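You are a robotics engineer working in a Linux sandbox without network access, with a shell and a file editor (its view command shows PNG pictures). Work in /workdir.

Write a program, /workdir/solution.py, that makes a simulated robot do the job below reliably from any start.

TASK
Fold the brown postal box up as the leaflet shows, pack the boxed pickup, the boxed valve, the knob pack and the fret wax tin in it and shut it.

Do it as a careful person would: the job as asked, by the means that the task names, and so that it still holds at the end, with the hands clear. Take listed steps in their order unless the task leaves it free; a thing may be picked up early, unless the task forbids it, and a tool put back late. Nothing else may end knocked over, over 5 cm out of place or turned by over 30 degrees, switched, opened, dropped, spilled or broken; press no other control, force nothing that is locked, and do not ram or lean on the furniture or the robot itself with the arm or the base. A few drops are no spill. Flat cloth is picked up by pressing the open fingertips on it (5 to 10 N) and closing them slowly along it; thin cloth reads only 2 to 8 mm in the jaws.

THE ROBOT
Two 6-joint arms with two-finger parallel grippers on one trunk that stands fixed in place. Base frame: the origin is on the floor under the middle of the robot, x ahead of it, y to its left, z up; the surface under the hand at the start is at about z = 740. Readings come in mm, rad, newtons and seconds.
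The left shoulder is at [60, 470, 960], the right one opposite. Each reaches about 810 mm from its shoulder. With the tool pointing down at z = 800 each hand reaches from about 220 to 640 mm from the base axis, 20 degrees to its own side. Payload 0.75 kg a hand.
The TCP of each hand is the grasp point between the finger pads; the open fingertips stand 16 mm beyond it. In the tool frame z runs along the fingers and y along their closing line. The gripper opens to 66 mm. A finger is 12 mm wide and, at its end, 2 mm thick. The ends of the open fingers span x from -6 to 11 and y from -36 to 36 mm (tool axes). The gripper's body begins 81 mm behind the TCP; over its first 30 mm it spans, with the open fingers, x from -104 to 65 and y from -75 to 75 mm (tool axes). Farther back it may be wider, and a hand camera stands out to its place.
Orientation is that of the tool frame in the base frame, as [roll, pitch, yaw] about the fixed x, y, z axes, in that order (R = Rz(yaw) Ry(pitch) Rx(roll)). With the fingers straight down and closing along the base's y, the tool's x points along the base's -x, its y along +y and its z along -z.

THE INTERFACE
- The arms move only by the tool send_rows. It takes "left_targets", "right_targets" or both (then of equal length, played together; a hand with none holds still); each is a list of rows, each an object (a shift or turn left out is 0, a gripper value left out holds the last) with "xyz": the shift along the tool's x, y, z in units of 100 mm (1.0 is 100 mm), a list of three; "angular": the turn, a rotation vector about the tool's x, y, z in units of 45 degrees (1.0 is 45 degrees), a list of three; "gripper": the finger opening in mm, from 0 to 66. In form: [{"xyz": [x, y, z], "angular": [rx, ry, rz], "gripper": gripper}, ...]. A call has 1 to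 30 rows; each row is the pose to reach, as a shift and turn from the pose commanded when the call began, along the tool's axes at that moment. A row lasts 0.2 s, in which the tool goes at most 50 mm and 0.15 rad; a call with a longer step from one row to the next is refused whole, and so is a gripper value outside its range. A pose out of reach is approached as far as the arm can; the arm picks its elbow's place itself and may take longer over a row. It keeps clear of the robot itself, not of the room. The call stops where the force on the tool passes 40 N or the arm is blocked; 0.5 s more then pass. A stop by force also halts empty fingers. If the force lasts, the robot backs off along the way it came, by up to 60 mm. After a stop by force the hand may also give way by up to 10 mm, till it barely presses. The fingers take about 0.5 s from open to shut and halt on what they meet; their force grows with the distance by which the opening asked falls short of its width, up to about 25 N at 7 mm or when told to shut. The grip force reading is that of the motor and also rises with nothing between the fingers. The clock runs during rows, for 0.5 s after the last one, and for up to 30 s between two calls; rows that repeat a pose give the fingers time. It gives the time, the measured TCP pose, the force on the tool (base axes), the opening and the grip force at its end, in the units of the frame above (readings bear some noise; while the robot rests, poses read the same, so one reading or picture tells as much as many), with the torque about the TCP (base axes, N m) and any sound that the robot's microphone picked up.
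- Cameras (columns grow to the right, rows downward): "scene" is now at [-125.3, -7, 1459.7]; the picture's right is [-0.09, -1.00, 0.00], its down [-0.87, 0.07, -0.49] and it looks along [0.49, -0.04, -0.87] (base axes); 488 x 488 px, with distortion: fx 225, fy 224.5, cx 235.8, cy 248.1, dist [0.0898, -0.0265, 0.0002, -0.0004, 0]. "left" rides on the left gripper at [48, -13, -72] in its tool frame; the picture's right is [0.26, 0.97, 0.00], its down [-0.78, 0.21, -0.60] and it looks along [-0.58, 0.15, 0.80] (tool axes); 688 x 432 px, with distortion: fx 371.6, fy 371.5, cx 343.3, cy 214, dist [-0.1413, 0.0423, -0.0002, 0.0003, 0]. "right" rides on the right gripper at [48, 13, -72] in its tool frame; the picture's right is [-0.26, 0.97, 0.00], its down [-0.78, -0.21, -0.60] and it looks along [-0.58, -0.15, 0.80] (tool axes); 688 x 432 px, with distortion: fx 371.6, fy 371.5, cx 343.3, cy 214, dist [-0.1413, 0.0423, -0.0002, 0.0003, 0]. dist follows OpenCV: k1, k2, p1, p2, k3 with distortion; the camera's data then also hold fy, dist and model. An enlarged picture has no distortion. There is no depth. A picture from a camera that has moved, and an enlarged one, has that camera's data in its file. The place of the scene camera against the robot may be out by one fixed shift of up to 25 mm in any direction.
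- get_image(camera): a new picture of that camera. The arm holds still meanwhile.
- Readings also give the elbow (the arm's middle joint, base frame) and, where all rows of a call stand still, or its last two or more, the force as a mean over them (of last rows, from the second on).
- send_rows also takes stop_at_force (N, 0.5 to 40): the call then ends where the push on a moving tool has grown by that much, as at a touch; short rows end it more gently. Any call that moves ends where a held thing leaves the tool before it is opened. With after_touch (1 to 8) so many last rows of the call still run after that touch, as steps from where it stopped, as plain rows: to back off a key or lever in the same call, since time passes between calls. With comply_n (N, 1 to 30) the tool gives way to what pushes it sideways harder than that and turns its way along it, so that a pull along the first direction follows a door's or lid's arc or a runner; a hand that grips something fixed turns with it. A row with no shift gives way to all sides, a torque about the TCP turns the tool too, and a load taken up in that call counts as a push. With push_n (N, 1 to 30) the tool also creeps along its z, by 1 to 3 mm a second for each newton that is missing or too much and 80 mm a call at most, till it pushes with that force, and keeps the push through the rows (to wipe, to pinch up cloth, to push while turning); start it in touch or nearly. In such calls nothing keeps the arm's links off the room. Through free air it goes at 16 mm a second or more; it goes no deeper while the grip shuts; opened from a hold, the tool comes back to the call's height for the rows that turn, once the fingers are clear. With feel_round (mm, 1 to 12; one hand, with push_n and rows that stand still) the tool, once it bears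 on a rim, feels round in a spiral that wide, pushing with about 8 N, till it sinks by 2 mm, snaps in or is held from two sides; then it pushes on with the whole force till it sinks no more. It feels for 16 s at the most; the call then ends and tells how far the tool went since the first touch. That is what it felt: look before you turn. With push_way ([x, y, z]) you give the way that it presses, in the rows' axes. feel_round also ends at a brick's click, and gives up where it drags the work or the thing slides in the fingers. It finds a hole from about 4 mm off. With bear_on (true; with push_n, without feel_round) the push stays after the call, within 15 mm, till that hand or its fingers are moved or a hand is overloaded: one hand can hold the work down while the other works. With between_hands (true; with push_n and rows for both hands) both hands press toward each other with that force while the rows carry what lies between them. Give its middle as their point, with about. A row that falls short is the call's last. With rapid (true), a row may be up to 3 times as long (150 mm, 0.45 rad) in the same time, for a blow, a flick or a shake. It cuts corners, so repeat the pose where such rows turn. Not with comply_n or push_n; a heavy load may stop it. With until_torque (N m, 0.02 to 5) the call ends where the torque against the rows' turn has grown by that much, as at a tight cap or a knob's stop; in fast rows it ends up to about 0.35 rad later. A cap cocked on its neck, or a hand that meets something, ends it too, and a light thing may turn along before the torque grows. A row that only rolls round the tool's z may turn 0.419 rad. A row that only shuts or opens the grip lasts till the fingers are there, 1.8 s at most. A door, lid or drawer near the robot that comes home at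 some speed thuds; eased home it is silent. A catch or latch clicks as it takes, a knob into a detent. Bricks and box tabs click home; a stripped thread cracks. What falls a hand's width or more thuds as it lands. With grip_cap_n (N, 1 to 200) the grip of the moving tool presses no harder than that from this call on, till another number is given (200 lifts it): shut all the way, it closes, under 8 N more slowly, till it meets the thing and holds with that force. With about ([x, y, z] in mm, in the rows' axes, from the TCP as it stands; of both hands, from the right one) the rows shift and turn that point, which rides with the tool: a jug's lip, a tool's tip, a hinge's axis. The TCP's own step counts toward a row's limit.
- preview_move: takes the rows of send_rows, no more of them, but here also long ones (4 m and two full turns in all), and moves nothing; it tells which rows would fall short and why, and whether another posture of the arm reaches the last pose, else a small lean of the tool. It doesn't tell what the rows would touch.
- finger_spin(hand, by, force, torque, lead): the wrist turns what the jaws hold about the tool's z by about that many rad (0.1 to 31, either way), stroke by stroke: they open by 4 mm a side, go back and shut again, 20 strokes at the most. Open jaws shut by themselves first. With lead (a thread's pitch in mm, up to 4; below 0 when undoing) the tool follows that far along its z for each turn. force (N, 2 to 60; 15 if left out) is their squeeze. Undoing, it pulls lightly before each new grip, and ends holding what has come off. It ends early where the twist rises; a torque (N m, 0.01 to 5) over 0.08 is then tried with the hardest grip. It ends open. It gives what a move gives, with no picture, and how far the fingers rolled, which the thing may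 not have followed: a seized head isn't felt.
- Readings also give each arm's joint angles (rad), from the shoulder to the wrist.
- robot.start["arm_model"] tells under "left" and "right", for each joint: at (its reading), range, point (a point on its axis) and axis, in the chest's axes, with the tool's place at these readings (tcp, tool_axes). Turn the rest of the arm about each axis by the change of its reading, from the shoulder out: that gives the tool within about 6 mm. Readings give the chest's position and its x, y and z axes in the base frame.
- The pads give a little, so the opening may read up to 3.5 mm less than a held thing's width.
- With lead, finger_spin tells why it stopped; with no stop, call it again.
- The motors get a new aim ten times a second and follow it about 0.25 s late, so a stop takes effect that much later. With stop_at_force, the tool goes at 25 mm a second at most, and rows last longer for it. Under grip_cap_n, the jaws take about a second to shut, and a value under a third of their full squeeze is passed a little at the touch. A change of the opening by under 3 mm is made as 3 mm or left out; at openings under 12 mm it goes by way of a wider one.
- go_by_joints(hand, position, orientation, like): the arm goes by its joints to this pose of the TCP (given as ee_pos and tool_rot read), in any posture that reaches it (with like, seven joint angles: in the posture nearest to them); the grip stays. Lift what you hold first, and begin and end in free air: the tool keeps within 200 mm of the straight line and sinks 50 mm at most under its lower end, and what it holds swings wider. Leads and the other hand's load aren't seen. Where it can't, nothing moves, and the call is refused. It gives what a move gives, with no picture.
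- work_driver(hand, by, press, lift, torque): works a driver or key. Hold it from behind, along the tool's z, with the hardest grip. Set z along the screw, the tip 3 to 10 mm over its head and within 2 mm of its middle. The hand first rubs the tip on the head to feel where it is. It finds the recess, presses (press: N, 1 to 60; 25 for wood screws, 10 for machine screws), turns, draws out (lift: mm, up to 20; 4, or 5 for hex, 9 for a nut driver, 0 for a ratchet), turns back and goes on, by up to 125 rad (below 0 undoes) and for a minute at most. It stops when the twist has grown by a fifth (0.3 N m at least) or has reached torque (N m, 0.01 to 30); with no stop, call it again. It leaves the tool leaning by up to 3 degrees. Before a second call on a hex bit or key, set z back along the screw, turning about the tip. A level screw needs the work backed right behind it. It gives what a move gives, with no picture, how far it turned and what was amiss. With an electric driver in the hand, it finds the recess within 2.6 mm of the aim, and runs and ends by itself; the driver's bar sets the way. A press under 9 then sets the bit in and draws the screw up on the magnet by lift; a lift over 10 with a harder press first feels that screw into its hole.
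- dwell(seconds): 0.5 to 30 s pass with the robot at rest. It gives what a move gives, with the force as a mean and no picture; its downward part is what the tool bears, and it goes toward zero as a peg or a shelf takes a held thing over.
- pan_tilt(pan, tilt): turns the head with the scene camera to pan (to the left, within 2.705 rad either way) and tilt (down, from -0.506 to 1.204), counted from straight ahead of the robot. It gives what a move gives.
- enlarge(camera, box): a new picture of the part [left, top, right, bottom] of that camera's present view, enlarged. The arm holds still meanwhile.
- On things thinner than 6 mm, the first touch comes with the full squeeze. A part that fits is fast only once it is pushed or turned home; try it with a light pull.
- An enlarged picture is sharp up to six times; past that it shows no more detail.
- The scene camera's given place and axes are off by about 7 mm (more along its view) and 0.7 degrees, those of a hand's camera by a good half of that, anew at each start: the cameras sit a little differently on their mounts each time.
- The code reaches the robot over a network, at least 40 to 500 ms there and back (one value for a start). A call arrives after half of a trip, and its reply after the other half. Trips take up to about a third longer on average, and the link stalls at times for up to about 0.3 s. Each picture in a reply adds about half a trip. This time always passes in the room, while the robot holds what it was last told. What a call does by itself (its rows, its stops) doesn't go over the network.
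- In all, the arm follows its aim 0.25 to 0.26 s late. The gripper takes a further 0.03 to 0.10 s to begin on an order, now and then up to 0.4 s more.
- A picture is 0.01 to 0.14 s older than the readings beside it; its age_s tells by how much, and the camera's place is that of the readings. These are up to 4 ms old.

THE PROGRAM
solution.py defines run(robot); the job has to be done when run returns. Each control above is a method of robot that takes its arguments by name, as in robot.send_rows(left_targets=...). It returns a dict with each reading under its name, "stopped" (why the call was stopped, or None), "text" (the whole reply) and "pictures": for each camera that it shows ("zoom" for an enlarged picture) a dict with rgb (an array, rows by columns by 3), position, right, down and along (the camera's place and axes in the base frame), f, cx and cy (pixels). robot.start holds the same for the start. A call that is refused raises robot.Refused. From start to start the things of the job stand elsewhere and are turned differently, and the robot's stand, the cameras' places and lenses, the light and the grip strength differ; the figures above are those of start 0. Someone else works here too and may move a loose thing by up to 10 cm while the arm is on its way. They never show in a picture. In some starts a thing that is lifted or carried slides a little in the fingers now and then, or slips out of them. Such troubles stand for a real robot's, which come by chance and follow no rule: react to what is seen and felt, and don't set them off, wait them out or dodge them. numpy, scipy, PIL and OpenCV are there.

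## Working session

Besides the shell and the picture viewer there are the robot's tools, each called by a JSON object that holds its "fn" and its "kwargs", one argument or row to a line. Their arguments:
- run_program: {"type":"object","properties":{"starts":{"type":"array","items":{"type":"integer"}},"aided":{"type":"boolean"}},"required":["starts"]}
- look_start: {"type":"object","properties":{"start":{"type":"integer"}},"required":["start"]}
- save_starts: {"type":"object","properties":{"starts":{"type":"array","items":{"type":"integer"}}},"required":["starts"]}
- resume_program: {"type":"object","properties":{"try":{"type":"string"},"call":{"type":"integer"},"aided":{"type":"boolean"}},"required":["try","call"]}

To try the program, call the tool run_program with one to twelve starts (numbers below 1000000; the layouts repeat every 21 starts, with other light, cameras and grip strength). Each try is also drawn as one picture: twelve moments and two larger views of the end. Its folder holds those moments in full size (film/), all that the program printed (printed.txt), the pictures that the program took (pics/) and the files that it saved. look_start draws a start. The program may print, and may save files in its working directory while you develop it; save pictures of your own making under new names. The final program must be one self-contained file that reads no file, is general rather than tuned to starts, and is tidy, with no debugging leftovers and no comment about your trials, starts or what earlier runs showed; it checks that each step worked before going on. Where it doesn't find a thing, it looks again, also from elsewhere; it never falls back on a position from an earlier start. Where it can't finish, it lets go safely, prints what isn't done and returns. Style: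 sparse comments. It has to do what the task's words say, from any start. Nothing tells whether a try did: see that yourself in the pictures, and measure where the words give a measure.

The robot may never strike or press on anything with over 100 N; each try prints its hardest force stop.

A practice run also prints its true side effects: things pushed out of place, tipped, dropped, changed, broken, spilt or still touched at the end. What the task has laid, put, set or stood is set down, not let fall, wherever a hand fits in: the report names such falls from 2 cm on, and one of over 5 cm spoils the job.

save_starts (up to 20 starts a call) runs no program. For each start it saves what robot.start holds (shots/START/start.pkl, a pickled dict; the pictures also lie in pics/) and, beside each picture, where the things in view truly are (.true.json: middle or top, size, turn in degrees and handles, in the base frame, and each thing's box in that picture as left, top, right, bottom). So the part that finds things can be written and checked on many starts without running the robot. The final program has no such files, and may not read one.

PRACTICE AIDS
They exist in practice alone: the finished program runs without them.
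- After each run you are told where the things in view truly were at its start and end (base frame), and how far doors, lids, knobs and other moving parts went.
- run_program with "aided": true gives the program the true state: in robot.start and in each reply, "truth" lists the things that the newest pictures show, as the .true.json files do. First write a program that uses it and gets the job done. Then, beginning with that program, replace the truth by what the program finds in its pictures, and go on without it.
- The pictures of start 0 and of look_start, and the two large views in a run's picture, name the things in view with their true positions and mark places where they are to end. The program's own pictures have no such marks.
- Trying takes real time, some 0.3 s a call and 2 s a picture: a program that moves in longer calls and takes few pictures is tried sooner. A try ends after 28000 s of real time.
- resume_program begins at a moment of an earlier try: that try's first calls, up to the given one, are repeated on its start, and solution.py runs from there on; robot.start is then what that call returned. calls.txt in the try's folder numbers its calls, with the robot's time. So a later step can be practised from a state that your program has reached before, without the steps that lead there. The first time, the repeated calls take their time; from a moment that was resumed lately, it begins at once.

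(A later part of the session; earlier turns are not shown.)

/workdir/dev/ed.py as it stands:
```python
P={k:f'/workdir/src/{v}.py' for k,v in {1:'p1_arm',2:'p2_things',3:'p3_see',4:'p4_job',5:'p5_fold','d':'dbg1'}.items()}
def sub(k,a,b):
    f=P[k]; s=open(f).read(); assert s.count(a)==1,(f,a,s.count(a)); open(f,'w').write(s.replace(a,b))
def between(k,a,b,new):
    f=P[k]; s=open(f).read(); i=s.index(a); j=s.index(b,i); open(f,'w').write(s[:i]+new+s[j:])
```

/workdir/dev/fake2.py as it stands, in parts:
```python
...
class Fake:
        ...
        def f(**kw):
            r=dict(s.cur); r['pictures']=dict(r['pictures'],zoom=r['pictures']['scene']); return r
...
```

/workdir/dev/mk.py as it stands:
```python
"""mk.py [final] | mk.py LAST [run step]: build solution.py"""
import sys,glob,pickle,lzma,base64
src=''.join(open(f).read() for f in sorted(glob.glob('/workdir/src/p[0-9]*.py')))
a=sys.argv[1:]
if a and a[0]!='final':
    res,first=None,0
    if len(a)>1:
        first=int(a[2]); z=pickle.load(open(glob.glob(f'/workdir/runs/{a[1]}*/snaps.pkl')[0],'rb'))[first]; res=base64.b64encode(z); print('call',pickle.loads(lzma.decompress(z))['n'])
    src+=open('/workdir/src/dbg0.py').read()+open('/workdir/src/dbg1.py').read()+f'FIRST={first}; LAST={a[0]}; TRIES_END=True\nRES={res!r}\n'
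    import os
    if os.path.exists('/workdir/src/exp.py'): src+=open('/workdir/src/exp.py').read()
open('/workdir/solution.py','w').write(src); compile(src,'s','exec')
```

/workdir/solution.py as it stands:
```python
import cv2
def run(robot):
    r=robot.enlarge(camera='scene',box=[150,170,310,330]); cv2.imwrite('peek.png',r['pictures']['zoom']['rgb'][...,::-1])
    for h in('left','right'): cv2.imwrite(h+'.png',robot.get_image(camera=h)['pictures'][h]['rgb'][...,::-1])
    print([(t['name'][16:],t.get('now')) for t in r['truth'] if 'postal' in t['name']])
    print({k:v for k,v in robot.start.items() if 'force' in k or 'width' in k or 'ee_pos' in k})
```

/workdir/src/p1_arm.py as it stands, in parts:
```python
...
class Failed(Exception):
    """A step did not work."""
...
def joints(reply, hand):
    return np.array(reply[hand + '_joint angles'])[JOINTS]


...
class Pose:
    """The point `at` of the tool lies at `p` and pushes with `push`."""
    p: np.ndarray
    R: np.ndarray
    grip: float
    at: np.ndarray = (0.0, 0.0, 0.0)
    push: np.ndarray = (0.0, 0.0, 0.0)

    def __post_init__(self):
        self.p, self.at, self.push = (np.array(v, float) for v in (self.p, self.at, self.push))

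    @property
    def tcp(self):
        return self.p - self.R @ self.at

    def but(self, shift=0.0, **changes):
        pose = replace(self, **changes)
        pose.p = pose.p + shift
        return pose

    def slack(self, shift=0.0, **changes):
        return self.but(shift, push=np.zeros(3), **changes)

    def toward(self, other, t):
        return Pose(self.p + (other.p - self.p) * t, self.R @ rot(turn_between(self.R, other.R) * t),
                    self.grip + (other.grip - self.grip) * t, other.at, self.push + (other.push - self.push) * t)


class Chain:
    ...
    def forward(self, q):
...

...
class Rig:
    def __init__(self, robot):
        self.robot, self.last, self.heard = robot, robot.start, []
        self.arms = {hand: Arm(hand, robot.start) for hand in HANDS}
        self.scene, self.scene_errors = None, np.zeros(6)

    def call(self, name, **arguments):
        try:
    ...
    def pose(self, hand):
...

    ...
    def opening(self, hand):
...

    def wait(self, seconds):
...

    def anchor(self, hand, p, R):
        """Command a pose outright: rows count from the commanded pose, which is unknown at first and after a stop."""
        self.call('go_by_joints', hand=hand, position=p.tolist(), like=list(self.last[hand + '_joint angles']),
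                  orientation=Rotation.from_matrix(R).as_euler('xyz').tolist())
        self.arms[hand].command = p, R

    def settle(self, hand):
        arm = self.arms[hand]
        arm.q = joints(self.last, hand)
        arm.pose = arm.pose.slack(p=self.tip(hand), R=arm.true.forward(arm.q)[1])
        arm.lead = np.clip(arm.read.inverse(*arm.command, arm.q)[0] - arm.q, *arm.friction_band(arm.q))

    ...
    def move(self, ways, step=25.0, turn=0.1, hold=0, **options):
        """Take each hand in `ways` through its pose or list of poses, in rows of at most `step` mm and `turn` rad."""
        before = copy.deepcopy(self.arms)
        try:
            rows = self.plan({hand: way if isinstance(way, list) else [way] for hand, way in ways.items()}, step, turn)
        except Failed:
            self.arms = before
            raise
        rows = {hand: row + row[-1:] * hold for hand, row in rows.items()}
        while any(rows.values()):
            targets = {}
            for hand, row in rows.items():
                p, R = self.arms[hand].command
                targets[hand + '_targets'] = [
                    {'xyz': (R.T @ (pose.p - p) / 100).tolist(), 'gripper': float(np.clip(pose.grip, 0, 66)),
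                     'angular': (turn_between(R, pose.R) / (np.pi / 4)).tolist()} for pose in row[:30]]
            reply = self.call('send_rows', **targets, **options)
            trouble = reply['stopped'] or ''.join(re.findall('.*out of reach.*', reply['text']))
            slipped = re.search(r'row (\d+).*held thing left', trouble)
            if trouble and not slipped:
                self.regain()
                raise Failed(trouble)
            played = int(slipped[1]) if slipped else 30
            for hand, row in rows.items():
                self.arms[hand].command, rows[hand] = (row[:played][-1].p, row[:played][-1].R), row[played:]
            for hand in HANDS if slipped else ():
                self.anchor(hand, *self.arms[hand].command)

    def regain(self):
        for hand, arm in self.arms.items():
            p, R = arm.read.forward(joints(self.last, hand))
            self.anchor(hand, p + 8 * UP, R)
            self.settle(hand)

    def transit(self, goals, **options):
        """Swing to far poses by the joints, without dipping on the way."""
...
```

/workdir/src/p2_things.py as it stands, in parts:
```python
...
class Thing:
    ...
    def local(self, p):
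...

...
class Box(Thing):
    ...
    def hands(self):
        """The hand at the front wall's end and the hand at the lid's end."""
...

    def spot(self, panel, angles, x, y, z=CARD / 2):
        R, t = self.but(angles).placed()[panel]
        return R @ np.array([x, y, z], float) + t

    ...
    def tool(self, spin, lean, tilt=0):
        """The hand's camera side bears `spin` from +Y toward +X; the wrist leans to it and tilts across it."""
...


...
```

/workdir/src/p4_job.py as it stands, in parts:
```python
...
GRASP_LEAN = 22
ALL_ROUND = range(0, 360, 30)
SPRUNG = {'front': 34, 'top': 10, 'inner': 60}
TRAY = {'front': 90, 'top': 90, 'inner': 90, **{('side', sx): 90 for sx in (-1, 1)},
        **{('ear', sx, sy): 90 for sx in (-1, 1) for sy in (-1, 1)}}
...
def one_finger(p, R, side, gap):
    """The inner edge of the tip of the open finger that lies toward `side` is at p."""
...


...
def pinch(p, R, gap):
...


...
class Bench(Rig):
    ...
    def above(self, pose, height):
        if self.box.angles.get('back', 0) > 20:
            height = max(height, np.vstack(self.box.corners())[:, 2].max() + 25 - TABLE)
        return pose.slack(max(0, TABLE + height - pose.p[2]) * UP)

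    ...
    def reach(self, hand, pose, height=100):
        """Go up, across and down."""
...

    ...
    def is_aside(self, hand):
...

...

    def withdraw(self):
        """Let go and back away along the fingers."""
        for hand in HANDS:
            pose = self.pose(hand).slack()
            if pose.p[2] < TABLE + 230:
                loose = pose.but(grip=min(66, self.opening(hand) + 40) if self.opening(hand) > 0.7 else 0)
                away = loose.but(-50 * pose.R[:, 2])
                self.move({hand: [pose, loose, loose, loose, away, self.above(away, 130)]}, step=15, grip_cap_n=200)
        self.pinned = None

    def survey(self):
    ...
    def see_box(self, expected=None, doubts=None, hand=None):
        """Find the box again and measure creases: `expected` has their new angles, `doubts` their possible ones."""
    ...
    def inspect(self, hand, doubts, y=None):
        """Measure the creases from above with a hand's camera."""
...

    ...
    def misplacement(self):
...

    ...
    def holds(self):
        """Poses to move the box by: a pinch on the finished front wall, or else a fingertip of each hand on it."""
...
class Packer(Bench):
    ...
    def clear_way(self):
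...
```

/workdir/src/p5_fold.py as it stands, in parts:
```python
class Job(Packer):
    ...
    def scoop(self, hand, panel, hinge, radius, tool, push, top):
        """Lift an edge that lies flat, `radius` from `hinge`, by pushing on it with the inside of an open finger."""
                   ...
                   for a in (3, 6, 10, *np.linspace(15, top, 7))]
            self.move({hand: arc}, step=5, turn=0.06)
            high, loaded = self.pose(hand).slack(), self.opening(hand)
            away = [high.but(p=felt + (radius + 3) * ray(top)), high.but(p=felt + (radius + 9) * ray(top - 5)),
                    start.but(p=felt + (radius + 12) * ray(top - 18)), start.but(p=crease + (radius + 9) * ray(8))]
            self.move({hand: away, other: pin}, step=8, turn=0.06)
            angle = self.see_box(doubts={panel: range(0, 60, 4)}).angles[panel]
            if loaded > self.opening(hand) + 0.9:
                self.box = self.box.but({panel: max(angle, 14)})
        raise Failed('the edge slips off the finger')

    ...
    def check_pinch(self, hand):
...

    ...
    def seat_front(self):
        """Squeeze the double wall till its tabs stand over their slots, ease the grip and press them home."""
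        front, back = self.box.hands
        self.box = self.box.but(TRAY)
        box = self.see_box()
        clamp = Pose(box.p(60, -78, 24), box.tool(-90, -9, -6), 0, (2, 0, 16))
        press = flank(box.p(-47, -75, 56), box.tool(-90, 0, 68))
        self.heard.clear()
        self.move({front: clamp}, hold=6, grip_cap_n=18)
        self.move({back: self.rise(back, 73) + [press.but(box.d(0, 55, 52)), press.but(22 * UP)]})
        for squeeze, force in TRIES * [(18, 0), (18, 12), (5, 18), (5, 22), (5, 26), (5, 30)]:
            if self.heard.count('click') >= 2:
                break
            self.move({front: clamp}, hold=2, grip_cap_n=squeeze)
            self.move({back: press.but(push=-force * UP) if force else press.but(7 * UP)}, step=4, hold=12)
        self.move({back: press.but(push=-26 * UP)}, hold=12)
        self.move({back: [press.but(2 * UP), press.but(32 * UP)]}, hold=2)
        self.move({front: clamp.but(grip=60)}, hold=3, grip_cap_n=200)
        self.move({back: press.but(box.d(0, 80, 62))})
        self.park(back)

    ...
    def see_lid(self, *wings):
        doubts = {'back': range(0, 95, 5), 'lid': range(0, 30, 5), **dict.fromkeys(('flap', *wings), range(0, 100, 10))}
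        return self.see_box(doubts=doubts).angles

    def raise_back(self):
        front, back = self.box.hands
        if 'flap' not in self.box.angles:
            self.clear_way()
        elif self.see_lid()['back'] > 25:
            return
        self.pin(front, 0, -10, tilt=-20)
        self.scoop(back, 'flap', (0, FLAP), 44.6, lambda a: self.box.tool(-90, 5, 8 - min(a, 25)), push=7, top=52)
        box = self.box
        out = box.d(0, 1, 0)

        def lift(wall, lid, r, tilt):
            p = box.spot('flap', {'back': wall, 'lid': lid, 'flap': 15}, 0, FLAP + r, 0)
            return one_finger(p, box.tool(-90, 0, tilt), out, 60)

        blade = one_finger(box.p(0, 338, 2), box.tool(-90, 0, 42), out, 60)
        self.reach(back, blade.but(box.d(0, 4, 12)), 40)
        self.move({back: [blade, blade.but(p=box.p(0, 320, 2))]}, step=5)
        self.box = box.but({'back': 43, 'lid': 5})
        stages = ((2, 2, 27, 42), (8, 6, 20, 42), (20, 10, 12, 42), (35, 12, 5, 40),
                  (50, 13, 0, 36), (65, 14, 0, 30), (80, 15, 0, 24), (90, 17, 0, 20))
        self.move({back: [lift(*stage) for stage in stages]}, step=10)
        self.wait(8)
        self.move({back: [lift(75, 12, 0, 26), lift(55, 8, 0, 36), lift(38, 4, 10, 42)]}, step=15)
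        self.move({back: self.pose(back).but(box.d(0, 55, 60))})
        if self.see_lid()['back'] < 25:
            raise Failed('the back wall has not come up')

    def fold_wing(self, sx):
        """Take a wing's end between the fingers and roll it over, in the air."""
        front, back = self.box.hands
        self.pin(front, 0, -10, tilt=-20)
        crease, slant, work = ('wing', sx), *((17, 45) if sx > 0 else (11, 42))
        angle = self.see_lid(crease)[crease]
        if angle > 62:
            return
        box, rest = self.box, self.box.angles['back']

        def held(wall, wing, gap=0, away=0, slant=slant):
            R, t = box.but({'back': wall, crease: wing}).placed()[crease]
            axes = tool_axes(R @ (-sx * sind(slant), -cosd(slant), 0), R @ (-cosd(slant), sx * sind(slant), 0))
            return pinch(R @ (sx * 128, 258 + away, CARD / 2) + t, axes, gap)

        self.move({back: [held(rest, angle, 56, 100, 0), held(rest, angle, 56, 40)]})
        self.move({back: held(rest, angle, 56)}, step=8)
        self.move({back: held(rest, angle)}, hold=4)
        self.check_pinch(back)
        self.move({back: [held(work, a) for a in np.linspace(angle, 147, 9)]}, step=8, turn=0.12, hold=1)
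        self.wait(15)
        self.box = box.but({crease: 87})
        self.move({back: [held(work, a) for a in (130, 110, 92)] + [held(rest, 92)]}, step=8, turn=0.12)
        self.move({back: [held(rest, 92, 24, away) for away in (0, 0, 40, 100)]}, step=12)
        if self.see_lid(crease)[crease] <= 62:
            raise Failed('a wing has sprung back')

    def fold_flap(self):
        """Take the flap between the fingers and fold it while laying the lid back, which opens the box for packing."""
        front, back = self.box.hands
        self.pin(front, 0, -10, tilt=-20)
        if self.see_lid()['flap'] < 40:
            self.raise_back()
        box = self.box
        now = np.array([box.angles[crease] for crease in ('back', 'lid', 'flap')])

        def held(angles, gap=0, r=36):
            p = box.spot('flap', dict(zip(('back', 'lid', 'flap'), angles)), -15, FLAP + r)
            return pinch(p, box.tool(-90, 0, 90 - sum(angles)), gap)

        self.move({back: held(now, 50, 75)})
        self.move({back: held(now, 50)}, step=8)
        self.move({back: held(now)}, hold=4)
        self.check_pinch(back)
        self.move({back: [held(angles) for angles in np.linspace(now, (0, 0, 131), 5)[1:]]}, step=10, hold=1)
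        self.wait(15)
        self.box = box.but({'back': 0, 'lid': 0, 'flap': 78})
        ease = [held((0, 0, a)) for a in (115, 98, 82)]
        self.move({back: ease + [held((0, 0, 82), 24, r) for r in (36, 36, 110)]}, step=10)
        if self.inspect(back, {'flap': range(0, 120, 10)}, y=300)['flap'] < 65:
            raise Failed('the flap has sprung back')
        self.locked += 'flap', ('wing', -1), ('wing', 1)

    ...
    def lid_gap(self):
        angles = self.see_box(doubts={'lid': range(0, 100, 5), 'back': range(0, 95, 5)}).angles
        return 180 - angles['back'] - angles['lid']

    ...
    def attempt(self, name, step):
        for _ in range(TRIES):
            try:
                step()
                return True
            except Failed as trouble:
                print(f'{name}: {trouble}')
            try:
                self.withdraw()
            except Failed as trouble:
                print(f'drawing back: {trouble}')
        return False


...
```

```bash
cd /workdir/dev; cp -r ../src ../keep/src_063; python3 - <<'E'
from ed import *
between_src=open('/workdir/src/p5_fold.py').read()
a=between_src.index('    def raise_back(self):'); b=between_src.index('    def fold_wing(self, sx):')
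new='''    def flap_hold(self, angles, gap=0, r=36):
        p = self.box.spot('flap', dict(zip(LID_CREASES, angles)), -15, FLAP + r)
        return pinch(p, self.box.tool(-90, 0, 90 - sum(angles)), gap)

    def take_flap(self, goal):
        """Pinch the raised flap and steer it till the three creases of the lid have the angles `goal`."""
        back, now = self.box.hands[1], [self.box.angles[crease] for crease in LID_CREASES]
        self.move({back: self.flap_hold(now, 50, 75)})
        self.move({back: self.flap_hold(now, 50)}, step=8)
        self.move({back: self.flap_hold(now)}, hold=4)
        self.check_pinch(back)
        self.move({back: [self.flap_hold(angles) for angles in np.linspace(now, goal, 5)[1:]]}, step=10, hold=1)

    def lift_lid(self):
        back = self.box.hands[1]
        self.scoop(back, 'flap', (0, FLAP), 44.6, lambda a: self.box.tool(-90, 5, 8 - min(a, 25)), push=7, top=52)
        box = self.box
        out = box.d(0, 1, 0)

        def lift(wall, lid, r, tilt):
            p = box.spot('flap', {'back': wall, 'lid': lid, 'flap': 15}, 0, FLAP + r, 0)
            return one_finger(p, box.tool(-90, 0, tilt), out, 60)

        blade = one_finger(box.p(0, 338, 2), box.tool(-90, 0, 42), out, 60)
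        self.reach(back, blade.but(box.d(0, 4, 12)), 40)
        self.move({back: [blade, blade.but(p=box.p(0, 320, 2))]}, step=5)
        self.box = box.but({'back': 43, 'lid': 5})
        stages = ((2, 2, 27, 42), (8, 6, 20, 42), (20, 10, 12, 42), (35, 12, 5, 40),
                  (50, 13, 0, 36), (65, 14, 0, 30), (80, 15, 0, 24), (90, 17, 0, 20))
        self.move({back: [lift(*stage) for stage in stages]}, step=10)
        self.wait(8)
        self.move({back: [lift(75, 12, 0, 26), lift(55, 8, 0, 36), lift(38, 4, 10, 42)]}, step=15)
        self.move({back: self.pose(back).but(box.d(0, 55, 60))})

    def draw_lid_up(self):
        """Where the lid's own crease has given way, hold the lid taut, so that the wall's crease takes the bend."""
        back, rest = self.box.hands[1], (41, 8, 0)
        self.take_flap((88, 4, -16))
        self.wait(8)
        self.box = self.box.but(dict(zip(LID_CREASES, rest)))
        ease = [self.flap_hold(angles) for angles in ((72, 5, -10), (56, 6, -5), rest)]
        self.move({back: ease + [self.flap_hold(rest, 30, r) for r in (36, 36, 110)]}, step=12)

    def raise_back(self):
        if 'flap' not in self.box.angles:
            self.clear_way()
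        elif self.see_lid()['back'] > 25:
            return
        self.pin(self.box.hands[0], 0, -10, tilt=-20)
        if self.box.angles.get('lid', 0) + self.box.angles.get('back', 0) > 20:
            self.draw_lid_up()
        else:
            self.lift_lid()
        if self.see_lid()['back'] < 25:
            raise Failed('the back wall has not come up')

'''
open('/workdir/src/p5_fold.py','w').write(between_src[:a]+new+between_src[b:])
s=open('/workdir/src/p5_fold.py').read()
a=s.index("        box = self.box\n        now = np.array([box.angles[crease] for crease in ('back', 'lid', 'flap')])"); b=s.index("        if self.inspect(back, {'flap': range(0, 120, 10)}")
s=s[:a]+'''        self.take_flap((0, 0, 131))
        self.wait(15)
        self.box = self.box.but({'back': 0, 'lid': 0, 'flap': 78})
        ease = [self.flap_hold((0, 0, a)) for a in (115, 98, 82)]
        self.move({back: ease + [self.flap_hold((0, 0, 82), 24, r) for r in (36, 36, 110)]}, step=10)
'''+s[b:]
open('/workdir/src/p5_fold.py','w').write(s)
sub(5,"'lid': range(0, 30, 5), **dict","'lid': range(0, 45, 5), **dict")
sub(4,"ALL_ROUND = range(0, 360, 30)\n","ALL_ROUND = range(0, 360, 30)\nLID_CREASES = 'back', 'lid', 'flap'\n")
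sub(2,"""    def spot(self, panel""","""    @property
    def lid_rise(self):
        return self.angles.get('back', 0) + self.angles.get('lid', 0)

    def spot(self, panel""")
sub(4,"if self.box.angles.get('back', 0) > 20:","if self.box.lid_rise > 20:")
sub(5,"if self.box.angles.get('lid', 0) + self.box.angles.get('back', 0) > 20:","if self.box.lid_rise > 20:")
sub(5,"""        angles = self.see_box(doubts={'lid': range(0, 100, 5), 'back': range(0, 95, 5)}).angles
        return 180 - angles['back'] - angles['lid']""","""        return 180 - self.see_box(doubts={'lid': range(0, 100, 5), 'back': range(0, 95, 5)}).lid_rise""")
E
cat fake2.py | head -80; sed -n 1,60p ../runs/063_start119/log.txt | cut -c1-200 | tail -5; grep -n "STEP 2" -A32 ../runs/063_start119/log.txt | cut -c1-260
```

```text
"""kinematic dry run of solution.py with clearance checks"""
import sys,pickle,json,os
exec(open('/workdir/solution.py').read()); exec(open('/workdir/src/dbg0.py').read()); exec(open('/workdir/dev/clear2.py').read())
np.set_printoptions(precision=1,suppress=True,linewidth=190)
STATE=dict(box=None,items={}); TRACE={}
_aim=Arm.aim
def _a(s,w):
    r=_aim(s,w); TRACE.setdefault(s.hand,[]).append((s.q.copy(),w.grip)); return r
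Arm.aim=_a
_mv=Rig.move
def _m(s,*a,**kw):
    for h in HANDS: TRACE[h]=[(s.arms[h].q.copy(),s.pose(h).grip)]
    _mv(s,*a,**kw); out={}; n=max(len(TRACE[h]) for h in HANDS)
    for i in range(n-1,0,-2): clearances({h:handpts(s.arms[h],*TRACE[h][min(i,len(TRACE[h])-1)]) for h in HANDS},STATE['box'],STATE['items'],out)
    msg=[f'{k}:{v:.0f}' for k,v in out.items()]
    for h in HANDS:
        Q=np.array([t[0] for t in TRACE[h]])
        if len(Q)>1:
            if Q[:,1].max()>1.15 or Q[:,2].min()<0.5: msg.append(f'{h[0]}.REACH {Q[:,1].max():.2f},{Q[:,2].min():.2f}')
            if abs(Q[:,4]).min()<0.15: msg.append(f'{h[0]}.SING {abs(Q[:,4]).min():.2f}')
            if abs(Q[:,5]).max()>2.85: msg.append(f'{h[0]}.ROLL {abs(Q[:,5]).max():.2f}')
            if abs(np.diff(Q,axis=0)).max()>0.25: msg.append(f'{h[0]}.JUMP {abs(np.diff(Q,axis=0)).max():.2f}')
            s.last[h+'_joint angles']=s.robot.cur[h+'_joint angles']=np.insert(Q[-1],2,0)
    f=sys._getframe(1); names=[]
    while f and len(names)<3 and f.f_code.co_name not in('<module>','attempt'):
        if f.f_code.co_name[0]!='_': names.append(f'{f.f_code.co_name}:{f.f_lineno}')
        f=f.f_back
    if msg: print('  ',' < '.join(names),'|',' '.join(msg))
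Rig.move=_m
class Fake:
    class Refused(Exception): pass
    def __init__(s,n):
        s.start=pickle.load(open(f'/workdir/shots/{n}/start.pkl','rb')); s.start['truth']=json.load(open(f'/workdir/shots/{n}/pics/000_scene.true.json'))['things']
        s.cur=dict(s.start,text='t: 0'); s.arms={h:Arm(h,s.start) for h in HANDS}; s.rows=0; s.calls=0
    def send_rows(s,**kw):
        s.calls+=1; s.rows+=max(len(kw.get(h+'_targets',[])) for h in HANDS)
        for h in HANDS:
            p0,R0=np.zeros(3),np.eye(3)
            for r in kw.get(h+'_targets',[]):
                p,R=np.array(r['xyz'])*100,rot(np.array(r['angular'])*np.pi/4)
                if np.linalg.norm(p-p0)>50 or np.linalg.norm(turn_between(R0,R))>0.15: print('  ROW TOO LONG')
                p0,R0=p,R
        return dict(s.cur)
    def go_by_joints(s,hand,position,orientation,like=None):
        q,e=s.arms[hand].read.inverse(np.array(position),Rotation.from_euler('xyz',orientation).as_matrix(),joints(s.cur,hand)); s.cur[hand+'_joint angles']=np.insert(q,2,0); return dict(s.cur)
    def __getattr__(s,n):
        def f(**kw):
            r=dict(s.cur); r['pictures']=dict(r['pictures'],zoom=r['pictures']['scene']); return r
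        return f
if os.path.exists('/workdir/dev/stubs.py') and 'Job' in globals(): exec(open('/workdir/dev/stubs.py').read())
os.chdir('/tmp'); FAKE=Fake(int(sys.argv[1])); run(FAKE); print('calls',FAKE.calls,'rows',FAKE.rows)
88   m drag:893<square_up:869 r [ 60. -20.   3.] e[ 0.3  0.7 -0.1] g0.0/0 F[-2. -8. 14.] l [-60. 310.   3.] e[ 0.8 -0.5 -2.1] g0.0/0 F[-3. -0. 13.]
89   m drag:902<square_up:869 r [131.  48.   3.] e[ 6.1  0.1 -0.7] g0.0/0 F[ -7. -12.  11.] l [-163.  239.    3.] e[-5.9 -3.  -3.7] g0.0/0 F[ 5.  4. -2.]
90 SEE drag:904<square_up:869 [416.5  -6.9] 340.4 err[-5.8  4.4] 0.3  
91   m drag:902<square_up:869 r [ 77. -15.   3.] e[ 5.3 -1.2 -1.6] g0.0/0 F[-10. -11.  13.] l [-225.  165.    3.] e[-7.5 -2.9 -3.1] g0.0/0 F[ 5. -0. -4.]
92 SEE drag:904<square_up:869 [425.6  -5.2] 340.7 err[-5.6  4.5] 0.4  
42:75 ==== STEP 2 fold a side up t=146 cpu=12
43-76   m transit:288<park:785 l [-55. 195. 130.] e[0.  0.5 1.2] g65.9/66 F[-6. -0.  1.]
44-77   m transit:288<park:785 r [ 198. -140.  130.] e[-0.   0.6  0.6] g65.9/66 F[-2. -6.  1.]
45-78 SEE square_up:865<pin:841 [341.3  -7.2] 323.0 err[-5.9  3.8] 0.4  
46-79   m swing:765<aside:774 l [-55. 195. 130.] e[ 1.9 -0.5  0.5] g65.9/66 F[-5.  0.  2.]
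47-81   m swing:765<aside:774 r [ 198. -140.  130.] e[-0.1  2.  -0.5] g65.9/66 F[-2. -4.  1.]
48-84 SEE clear_way:1096<square_up:868 [341.3  -7.2] 322.9 err[-5.9  3.9] 0.3  
49-84 FIND clear_way:1097<square_up:868 boxed pickup [ 528.3 -413.1] 73 true [ 532. -417.  752.] 73
50-84 FIND clear_way:1097<square_up:868 boxed valve [ 307.5 -318. ] 32 true [ 310. -322.  753.] 32
51-84 FIND clear_way:1097<square_up:868 knob pack [369.2 440.7] 1 true [377. 436. 751.] 0
52-84 FIND clear_way:1097<square_up:868 fret wax tin [601.6 352.2] 0 true [608. 346. 750.] 130
53-85   m transit:288<drag:890 r [ 60. -20. 100.] e[-0.  -0.2 -0.7] g0.0/0 F[-1. -7.  1.] l [-60. 310. 100.] e[-0.5  0.6 -0.9] g0.0/0 F[-6. -2.  1.]
54-86 SEE drag:891<square_up:869 [341.4  -7.2] 323.0 err[-5.9  3.9] 0.3  
55-87   m drag:892<square_up:869 r [ 60. -20.  13.] e[ 1.3  0.1 -1. ] g0.0/0 F[-1. -5.  3.] l [-60. 310.  13.] e[ 0.3 -1.3 -0.8] g0.0/0 F[-5. -3.  4.]
56-88   m drag:893<square_up:869 r [ 60. -20.   3.] e[ 0.3  0.7 -0.1] g0.0/0 F[-2. -8. 14.] l [-60. 310.   3.] e[ 0.8 -0.5 -2.1] g0.0/0 F[-3. -0. 13.]
57-89   m drag:902<square_up:869 r [131.  48.   3.] e[ 6.1  0.1 -0.7] g0.0/0 F[ -7. -12.  11.] l [-163.  239.    3.] e[-5.9 -3.  -3.7] g0.0/0 F[ 5.  4. -2.]
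58-90 SEE drag:904<square_up:869 [416.5  -6.9] 340.4 err[-5.8  4.4] 0.3  
59-91   m drag:902<square_up:869 r [ 77. -15.   3.] e[ 5.3 -1.2 -1.6] g0.0/0 F[-10. -11.  13.] l [-225.  165.    3.] e[-7.5 -2.9 -3.1] g0.0/0 F[ 5. -0. -4.]
60-92 SEE drag:904<square_up:869 [425.6  -5.2] 340.7 err[-5.6  4.5] 0.4  
61-93 REFUSED go_by_joints go_by_joints was refused: it found no way there; nothing moved
62-93 FAILED go_by_joints was refused: it found no way there; nothing moved | fold_side:1181 pin:841 square_up:869 drag:902 move:261 regain:272 anchor:211 call:189
63-94 REFUSED go_by_joints go_by_joints was refused: it found no way there; nothing moved
64-95   m reach:761<park:787 l [-72. 173. 130.] e[-15.8 -30.4  -0.3] g0.0/0 F[-6.  2. -0.]
65-96   m reach:762<park:787 l [-72. 173. 130.] e[-15.2 -30.5  -0.6] g0.0/0 F[-7.  1.  1.]
66-97   m reach:761<park:787 r [  67. -223.  130.] e[ 3.  -3.3 -3. ] g0.0/0 F[ 5.  6. -2.]
67-98   m reach:762<park:787 r [  67. -223.  130.] e[ 3.2 -4.  -3. ] g0.0/0 F[ 5.  5. -2.]
68-99 SEE square_up:865<pin:841 [419.4  -9.2] 340.2 err[-5.9  4.4] 0.4  
69-100   m swing:765<aside:774 l [-69. 178. 130.] e[-13.9 -30.2  -0.7] g0.0/0 F[-5.  2.  1.]
70-101   m transit:288<swing:766 l [-233.  383.  240.] e[-14.4 -30.3   0.4] g65.5/66 F[ 7.  0. -0.]
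71-102   m swing:765<aside:774 r [  73. -217.  130.] e[ 2.3 -5.4 -2.4] g0.0/0 F[ 4.  4. -2.]
72-103   m transit:288<swing:766 r [  59. -426.  240.] e[ 9.5 -1.4  3.9] g65.7/66 F[5. 3. 0.]
73-105 SEE clear_way:1096<square_up:868 [419.6  -9.3] 340.2 err[-5.7  4.4] 0.4  
74-105 FIND clear_way:1097<square_up:868 boxed pickup [ 528.5 -412.7] 73 true [ 532. -417.  752.] 73
```

```bash
cd /workdir/dev; for r in ../runs/063_* ../runs/055_*; do echo "$r: $(grep -E 'drag:(89[3-9]|90[0-9]|88[0-9])<' $r/log.txt | grep -E 'SEE' | sed -E 's/.*SEE (drag:[0-9]+)<[a-z_:0-9]+ \[ *([-0-9.]+) +([-0-9.]+) *\] ([-0-9.]+).*/\1 \2,\3,\4;/' | sed 's/drag:891/\n  S/; s/drag:904//' | tr -d '\n' | cut -c1-420)"; done
```

```text
../runs/063_start105:  415.2,-29.9,-0.2; 397.5,-32.7,-0.3;
../runs/063_start110:  418.1,-27.6,1.3; 397.1,-32.8,-0.5; 401.6,-29.6,-0.8;
../runs/063_start114:  416.9,-34.,0.2; 416.,-28.1,0.5; 399.1,-31.3,-0.2;
../runs/063_start115:  414.5,-26.9,0.3; 399.3,-31.8,0.1;
../runs/063_start116:  414.4,-31.4,358.8; 414.7,-28.3,360.2; 409.2,-28.5,360.4; 402.1,-32.7,360.7;
../runs/063_start117:  415.,-29.4,-0.6; 415.3,-28.3,-0.2; 399.4,-31.9,0.5;
../runs/063_start118:  416.9,-43.3,6.6; 415.1,-28.6,0.2; 396.6,-31.5,-0.0; 399.6,-31.3,0.1;
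../runs/063_start119:  416.5,-6.9,340.4; 425.6,-5.2,340.7; 420.4,-20.2,356.5; 417.6,-25.3,358.7; 417.,-26.9,359.3; 414.1,-27.6,359.0; 401.5,-31.2,360.4; 396.9,-31.1,361.3; 404.2,-33.6,360.5;
../runs/055_start42: drag:887 431.3,-88.6,1.9;drag:900 416.3,-29.7,-0.3;drag:887 419.1,-34.1,-1.7;drag:900 397.2,-32.7,-0.1;drag:900 399.4,-32.1,-0.1;
../runs/055_start64: drag:887 461.6,-111.5,1.4;drag:900 417.,-32.3,-1.1;drag:900 414.5,-29.6,0.2;drag:887 417.,-34.4,-0.7;drag:900 398.1,-31.9,-0.5;
../runs/055_start65: drag:887 426.6,-67.2,20.1;drag:900 414.2,-27.6,0.2;drag:887 414.4,-34.,-1.6;drag:900 396.3,-32.7,-0.4;drag:900 399.6,-31.2,-0.4;
../runs/055_start67: drag:887 438.6,-69.2,353.1;drag:900 416.2,-29.2,359.3;drag:887 420.6,-32.3,358.8;drag:900 398.5,-31.5,360.0;
../runs/055_start69: drag:887 437.,63.7,156.5;drag:900 415.3,26.9,179.5;drag:887 417.,32.1,180.8;drag:900 396.8,33.,180.2;drag:900 398.9,32.2,180.1;
../runs/055_start70: drag:887 338.3,-81.2,332.2;drag:900 413.8,-28.9,358.6;drag:887 417.6,-31.8,357.7;drag:900 398.,-32.4,359.5;
```

```bash
cd /workdir/dev; python3 - <<'E'
from ed import *
sub(1,"""        self.scene, self.scene_errors = None, np.zeros(6)

    def call""","""        self.scene, self.scene_errors, self.astray = None, np.zeros(6), set()

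    def call""")
sub(1,"""        self.call('go_by_joints', hand=hand, position=p.tolist(), like=list(self.last[hand + '_joint angles']),
                  orientation=Rotation.from_matrix(R).as_euler('xyz').tolist())
        self.arms[hand].command = p, R
""","""        try:
            self.call('go_by_joints', hand=hand, position=p.tolist(), like=list(self.last[hand + '_joint angles']),
                      orientation=Rotation.from_matrix(R).as_euler('xyz').tolist())
        except Failed:
            self.astray.add(hand)
        else:
            self.astray.discard(hand)
            self.arms[hand].command = p, R
""")
sub(1,"""                self.anchor(hand, *self.arms[hand].command)

    def regain(self):
        for hand, arm in self.arms.items():
            p, R = arm.read.forward(joints(self.last, hand))
""","""                self.anchor(hand, *self.arms[hand].command)
        for hand in ways:
            if hand in self.astray and self.pose(hand).p[2] > TABLE + 90:
                self.anchor(hand, *self.arms[hand].command)

    def regain(self):
        for hand, arm in self.arms.items():
            arm.command = p, R = arm.read.forward(joints(self.last, hand))
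""")
sub(4,"""    def withdraw(self):
        \"\"\"Let go and back away along the fingers.\"\"\"
        for hand in HANDS:
            pose = self.pose(hand).slack()
            if pose.p[2] < TABLE + 230:
                loose = pose.but(grip=min(66, self.opening(hand) + 40) if self.opening(hand) > 0.7 else 0)
                away = loose.but(-50 * pose.R[:, 2])
                self.move({hand: [pose, loose, loose, loose, away, self.above(away, 130)]}, step=15, grip_cap_n=200)
        self.pinned = None
""","""    def withdraw(self, hand):
        \"\"\"Let go and back away along the fingers.\"\"\"
        pose, self.pinned = self.pose(hand).slack(), None
        if not self.is_aside(hand):
            loose = pose.but(grip=min(66, self.opening(hand) + 40) if self.opening(hand) > 0.7 else 0)
            self.move({hand: [pose, loose]}, hold=2, grip_cap_n=200)
            away = loose.but(-50 * pose.R[:, 2]) if pose.p[2] < TABLE + 230 else loose
            self.move({hand: [away, self.above(away, 130)]}, step=15)
""")
sub(5,"""            try:
                self.withdraw()
            except Failed as trouble:
                print(f'drawing back: {trouble}')
""","""            for hand in HANDS:
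                try:
                    self.withdraw(hand)
                except Failed as trouble:
                    print(f'drawing back: {trouble}')
""")
sub(4,"""                self.see_box()
                if not 5 < self.misplacement() < 45:
                    break
""","""                self.see_box()
                slid = [self.box.local(self.pose(hand).p) - before.local(pose.p) for hand, pose in holds.items()]
                if np.abs(slid).max() > 20 or self.misplacement() < 5:
                    break
""")
E
python3 mk.py final; cat stubs.py; python3 fake2.py 3 | grep -vE "\|"
```

```text
def _prep(s):
    T=truth(s.robot.start); s.box=replace(true_box(T),angles={}); s.scene=View(s.robot.start['pictures']['scene'])
    for n in s.items:
        if n in T: s.items[n]=s.items[n].but(xy=T[n]['centre'][:2],yaw=np.radians(T[n]['yaw']))
        else: print('missing',n); s.items[n]=s.items[n].but(xy=(697,225),yaw=1.7)
    for h in HANDS: s.anchor(h,s.aside_pose(h).p,DOWN); s.settle(h)
    s.headroom=distances((GRID[...,0]>max(620,max(i.xy[0] for i in s.items.values() if abs(i.xy[1])<280 or i.xy[0]<500)+30))&(abs(GRID[...,1]+20)<230)|(GRID[...,1]<-600)|(GRID[...,1]>530))
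class FV:
    def __init__(v,s): v.s=s
    def flat(v):
        m=(GRID[...,0]>290)&(GRID[...,0]<800)&(v.s.headroom>0)&(raster(v.s.box.corners()+[i.corners()[0] for i in v.s.items.values()])==0); return np.where(m,MAT,BROWN)
def _survey(s): s.aside(); return FV(s)
def _see(s,expected=None,doubts=None,hand=None):
    s.box=s.box.but({c:max(s.box.angles.get(c,0),16 if sys._getframe(1).f_code.co_name=='scoop' else 0) for c in doubts or {}}).but(expected); return s.box
Job.probe=lambda s:None
def _slide(s,hand,name,xy,f=Job.slide):
    f(s,hand,name,xy); s.items[name]=s.items[name].but(xy=s.pose(hand).p[:2]); print('slid',name,s.items[name].xy)
def _carry(s,hand,name,goal,height,f=Job.carry):
    a=s.items[name].xy; c=s.plan_carry(hand,s.items[name],*goal())[0]; STATE['skip']=name; r=f(s,hand,name,goal,height); STATE['skip']=None; s.items[name]=s.items[name].but(yaw=np.arctan2(*s.pose(hand).R[1::-1,0])) if np.any(a!=s.items[name].xy) else s.items[name]; print('carry',name,a,s.items[name].xy,round(c,1),r); return r
def _drag(s,f=Job.drag): f(s); s.box=s.box.but(xy=s.box.xy+DRIFT*[1,np.sign(np.cos(s.box.yaw))])
DRIFT=np.array([float(x) for x in os.environ.get('DRIFT','0,0').split(',')])
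Job.prepare=_prep; Job.survey=_survey; Job.see_box=_see; Job.find=lambda s,v,n,within=0:s.items[n]; Job.look=lambda s,h:None; Job.slide=_slide; Job.carry=_carry; Job.drag=_drag
Job.check_pinch=lambda s,h:None; Job.opening=lambda s,h:s.pose(h).grip+1 if s.pose(h).grip>1 else (s.items[STATE['skip']].size[1] if STATE.get('skip') else 2)
_m0=Rig.move
def _m1(s,*a,**k):
    STATE['box']=s.box; STATE['items']={n:i for n,i in s.items.items() if n!=STATE.get('skip')}; s.heard+=['click']*2; _m0(s,*a,**k)
Rig.move=_m1
_steps=Job.steps
if 'ONLY' in os.environ: Job.steps=lambda s:[x for i,x in enumerate(_steps(s)) if i in eval(os.environ['ONLY'])]
if 'AT' in os.environ:
    def _sq(s): 
        g=s.work_place(); d=np.array(eval(os.environ['AT']),float); w=np.sign(np.cos(g.yaw)); s.box=s.box.but(xy=g.xy+d[:2]*[1,w],yaw=g.yaw+np.radians(d[2])*w)
    Job.square_up=_sq
if 'REC' in os.environ:
    REC={}; _m2=Rig.move; _att=Job.attempt
    def _a2(s,name,step): STATE['step']=STATE.get('step',-1)+1; return _att(s,name,step)
    def _m3(s,ways,**k):
        f=sys._getframe(1)
        while f.f_code.co_name in('reach','swing','transit'): f=f.f_back
        tag=f'{f.f_code.co_name}:{f.f_lineno}'
        for h,w in ways.items():
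            for P in (w if isinstance(w,list) else [w]):
                l=s.box.local(P.tcp)
                if abs(l[1])<345 and f.f_code.co_name not in('aside','park','aim_at','drag') and not (f.f_code.co_name=='carry' and abs(l[1])>100): REC.setdefault(STATE['step'],[]).append((tag,h,l,s.box.R.T@P.R))
        _m2(s,ways,**k); pickle.dump(REC,open('/tmp/rec.pkl','wb'))
    Rig.move=_m3; Job.attempt=_a2
Bench.probe=lambda s:None
Bench.inhand=lambda s,h,n:None
Packer.is_held=lambda s,h,i:True
carry knob pack [398. 324.] [372. 440.] 0.5 None
carry fret wax tin [514. 255.] [578. 310.] 0.4 None
carry boxed pickup [ 532. -537.] [463. -18.] 2.3 None
carry boxed valve [ 689. -369.] [419.   -7.5] 3.1 None
carry knob pack [372. 440.] [370.   7.] 1.3 None
carry fret wax tin [578. 310.] [371. -56.] 0.7 None
The box is folded, packed and shut.
calls 331 rows 2859
```

```bash
cd /workdir/dev; cat >> stubs.py <<'E'
if 'BENT' in os.environ:
    def _rb(s,f=Job.raise_back):
        s.box=s.box.but(dict(zip(LID_CREASES,eval(os.environ['BENT'])))); f(s); print('raised',s.box.angles['back'],s.box.angles['lid']); s.box=s.box.but({'lid':eval(os.environ.get('LIDREST','8'))})
    Job.raise_back=_rb
E
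ls ../shots | tr '\n' ' '; for n in 3 6; do echo == $n; BENT=5,25,27 python3 fake2.py $n | grep -E "draw_lid|take_flap|wing|raised|The box|Not done|reach [0-9\[]|cannot"; done
```

```text
0 1 10 11 12 13 14 15 16 17 18 19 2 21 22 23 24 25 26 27 28 29 3 30 31 32 33 34 35 36 37 38 39 4 40 5 6 7 8 9 == 3
   take_flap:1391 < draw_lid_up:1419 < raise_back:1432 | l.fing-flap:-1
   draw_lid_up:1423 < raise_back:1432 | l.fing-flap:1
raised 41 8
   fold_wing:1455 | l.fing-w+:-1
   fold_wing:1457 | l.rail-flap:4 l.fing-w+:3
   fold_wing:1460 | l.fing-w+:-1
   fold_wing:1455 | l.fing-w-:-1
   fold_wing:1457 | l.fing-lid:2 l.fing-flap:-1 l.fing-w-:-1
   fold_wing:1460 | l.fing-w-:-1 l.fing-flap:-0
   take_flap:1391 < draw_lid_up:1419 < raise_back:1432 | l.fing-flap:-1
   draw_lid_up:1423 < raise_back:1432 < fold_flap:1470 | l.fing-flap:1
raised 41 8
   take_flap:1391 < fold_flap:1471 | l.fing-flap:-1
   take_flap:1393 < fold_flap:1471 | l.rail-lid:-1 l.rail-flap:-1 l.d405-lid:-0 l.d405-w+:-1 l.cam-lid:-1 l.d405-flap:-1 l.cam-flap:-1 l.fing-lid:-1 l.fing-flap:-1
The box is folded, packed and shut.
== 6
   take_flap:1391 < draw_lid_up:1419 < raise_back:1432 | r.fing-flap:-1
   draw_lid_up:1423 < raise_back:1432 | r.fing-flap:1
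raised 41 8
   fold_wing:1455 | r.fing-w+:-1
   fold_wing:1457 | r.rail-flap:4 r.fing-w+:3
   fold_wing:1460 | r.fing-w+:-1
   fold_wing:1455 | r.fing-w-:-1
   fold_wing:1457 | r.fing-lid:2 r.fing-flap:-1 r.fing-w-:-1
   fold_wing:1460 | r.fing-w-:-1 r.fing-flap:-0
   take_flap:1391 < draw_lid_up:1419 < raise_back:1432 | r.fing-flap:-1
   draw_lid_up:1423 < raise_back:1432 < fold_flap:1470 | r.fing-flap:1
raised 41 8
   take_flap:1391 < fold_flap:1471 | r.fing-flap:-1
   take_flap:1393 < fold_flap:1471 | r.rail-lid:-1 r.rail-flap:-1 r.d405-lid:-0 r.d405-w+:-1 r.cam-lid:-1 r.d405-flap:-1 r.cam-flap:-1 r.fing-lid:-1 r.fing-flap:-1
The box is folded, packed and shut.
```

```bash
cd /workdir/dev; python3 mk.py 18 063_start105 10
```

```text
call 334
```

{"fn": "resume_program", "kwargs": {
  "try": "063_start105",
  "call": 334,
  "aided": true
}}

```text
start 105: the program ran to its end; ended at 1072 s after 96 calls; force stops 0; side effects: none; picture: runs/066_start105/film.png
truly, at the start (base frame, mm): brown postal box middle [436.0, -85.0, 741.0], turned 2.0 degrees; boxed pickup middle [492.0, -532.0, 752.0], turned 61.0 degrees; brown postal box inside top [436.0, -83.0, 743.0], turned 2.0 degrees; boxed valve middle [292.0, -380.0, 753.0], turned 47.0 degrees; knob pack middle [282.0, 264.0, 751.0], turned 91.0 degrees; fret wax tin middle [428.0, 317.0, 750.0], turned -113.0 degrees; brown postal box left lid wing middle [316.0, 125.0, 741.0], turned to 0.0 degrees (shut 90.0, open 0.0); brown postal box left back ear middle [309.0, 18.0, 741.0], turned to 0.0 degrees (shut 90.0, open 0.0); brown postal box lid middle [428.0, 126.0, 741.0], turned to 0.0 degrees (shut 90.0, open 0.0); brown postal box back wall middle [432.0, 23.0, 741.0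], turned to -0.0 degrees (shut 90.0, open 0.0); brown postal box inner wall middle [443.0, -252.0, 741.0], turned to -0.0 degrees (shut 90.0, open 0.0); brown postal box lid flap middle [424.0, 225.0, 741.0], turned to 0.0 degrees (shut 90.0, open 0.0); brown postal box left side middle [313.0, -90.0, 741.0], turned to 0.0 degrees (shut 90.0, open 0.0); brown postal box wall top middle [442.0, -223.0, 741.0], turned to -0.0 degrees (shut 90.0, open 0.0); brown postal box front wall middle [440.0, -193.0, 741.0], turned to -0.0 degrees (shut 90.0, open 0.0); brown postal box right lid wing middle [540.0, 134.0, 741.0], turned to 0.0 degrees (shut 90.0, open 0.0)
truly, at the end (base frame, mm): brown postal box middle [407.0, -28.0, 741.0], turned 2.0 degrees; boxed pickup middle [492.0, -532.0, 752.0], turned 61.0 degrees; brown postal box inside top [407.0, -27.0, 743.0], turned 2.0 degrees; boxed valve middle [292.0, -380.0, 753.0], turned 47.0 degrees; knob pack middle [368.0, 445.0, 751.0], turned 120.0 degrees; fret wax tin middle [519.0, 372.0, 750.0], turned -113.0 degrees; brown postal box right lid wing middle [515.0, 155.0, 827.0], turned to 1.3 degrees (shut 90.0, open 0.0); brown postal box lid flap middle [401.0, 206.0, 904.0], turned to 23.7 degrees (shut 90.0, open 0.0); brown postal box wall top middle [409.0, -107.0, 795.0], turned to 89.6 degrees (shut 90.0, open 0.0); brown postal box inner wall middle [409.0, -103.0, 768.0], turned to 89.6 degrees (shut 90.0, open 0.0); brown postal box front wall middle [409.0, -110.0, 768.0], turned to 89.5 degrees (shut 90.0, open 0.0); brown postal box lid middle [402.0, 150.0, 825.0], turned to 21.9 degrees (shut 90.0, open 0.0); brown postal box right side middle [504.0, -26.0, 768.0], turned to 89.3 degrees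 (shut 90.0, open 0.0); brown postal box left side middle [311.0, -31.0, 768.0], turned to 89.7 degrees (shut 90.0, open 0.0); brown postal box right back ear middle [472.0, 53.0, 768.0], turned to 87.6 degrees (shut 90.0, open 0.0); brown postal box left back ear middle [338.0, 49.0, 768.0], turned to 88.3 degrees (shut 90.0, open 0.0)
truly, parts that move: brown postal box left lid wing turns from 90 (shut) to 0 (open) degrees: 0 at the start, 0 to 0.1 on the way, 0 at the end; brown postal box left back ear turns from 90 (shut) to 0 (open) degrees: 0 at the start, -63.5 to 154.1 on the way, 88.3 at the end; brown postal box lid turns from 90 (shut) to 0 (open) degrees: 0 at the start, -0.1 to 39.9 on the way, 21.9 at the end; brown postal box back wall turns from 90 (shut) to 0 (open) degrees: -0 at the start, -1.5 to 65.6 on the way, 27.8 at the end; brown postal box inner wall turns from 90 (shut) to 0 (open) degrees: -0 at the start, -0 to 132.1 on the way, 89.6 at the end; brown postal box lid flap turns from 90 (shut) to 0 (open) degrees: 0 at the start, 0 to 51 on the way, 23.7 at the end; brown postal box left side turns from 90 (shut) to 0 (open) degrees: 0 at the start, 0 to 156.5 on the way, 89.7 at the end; brown postal box wall top turns from 90 (shut) to 0 (open) degrees: -0 at the start, -0.2 to 91.5 on the way, 89.6 at the end
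fold a wing in: the left hand cannot reach [531. 132. 895.]
fold a wing in: the left hand cannot reach [532. 132. 894.]
fold a wing in: the left hand cannot reach [533. 133. 894.]
fold a wing in: the left hand cannot reach [525. 130. 897.]
GAVE UP at 11 fold a wing in
```

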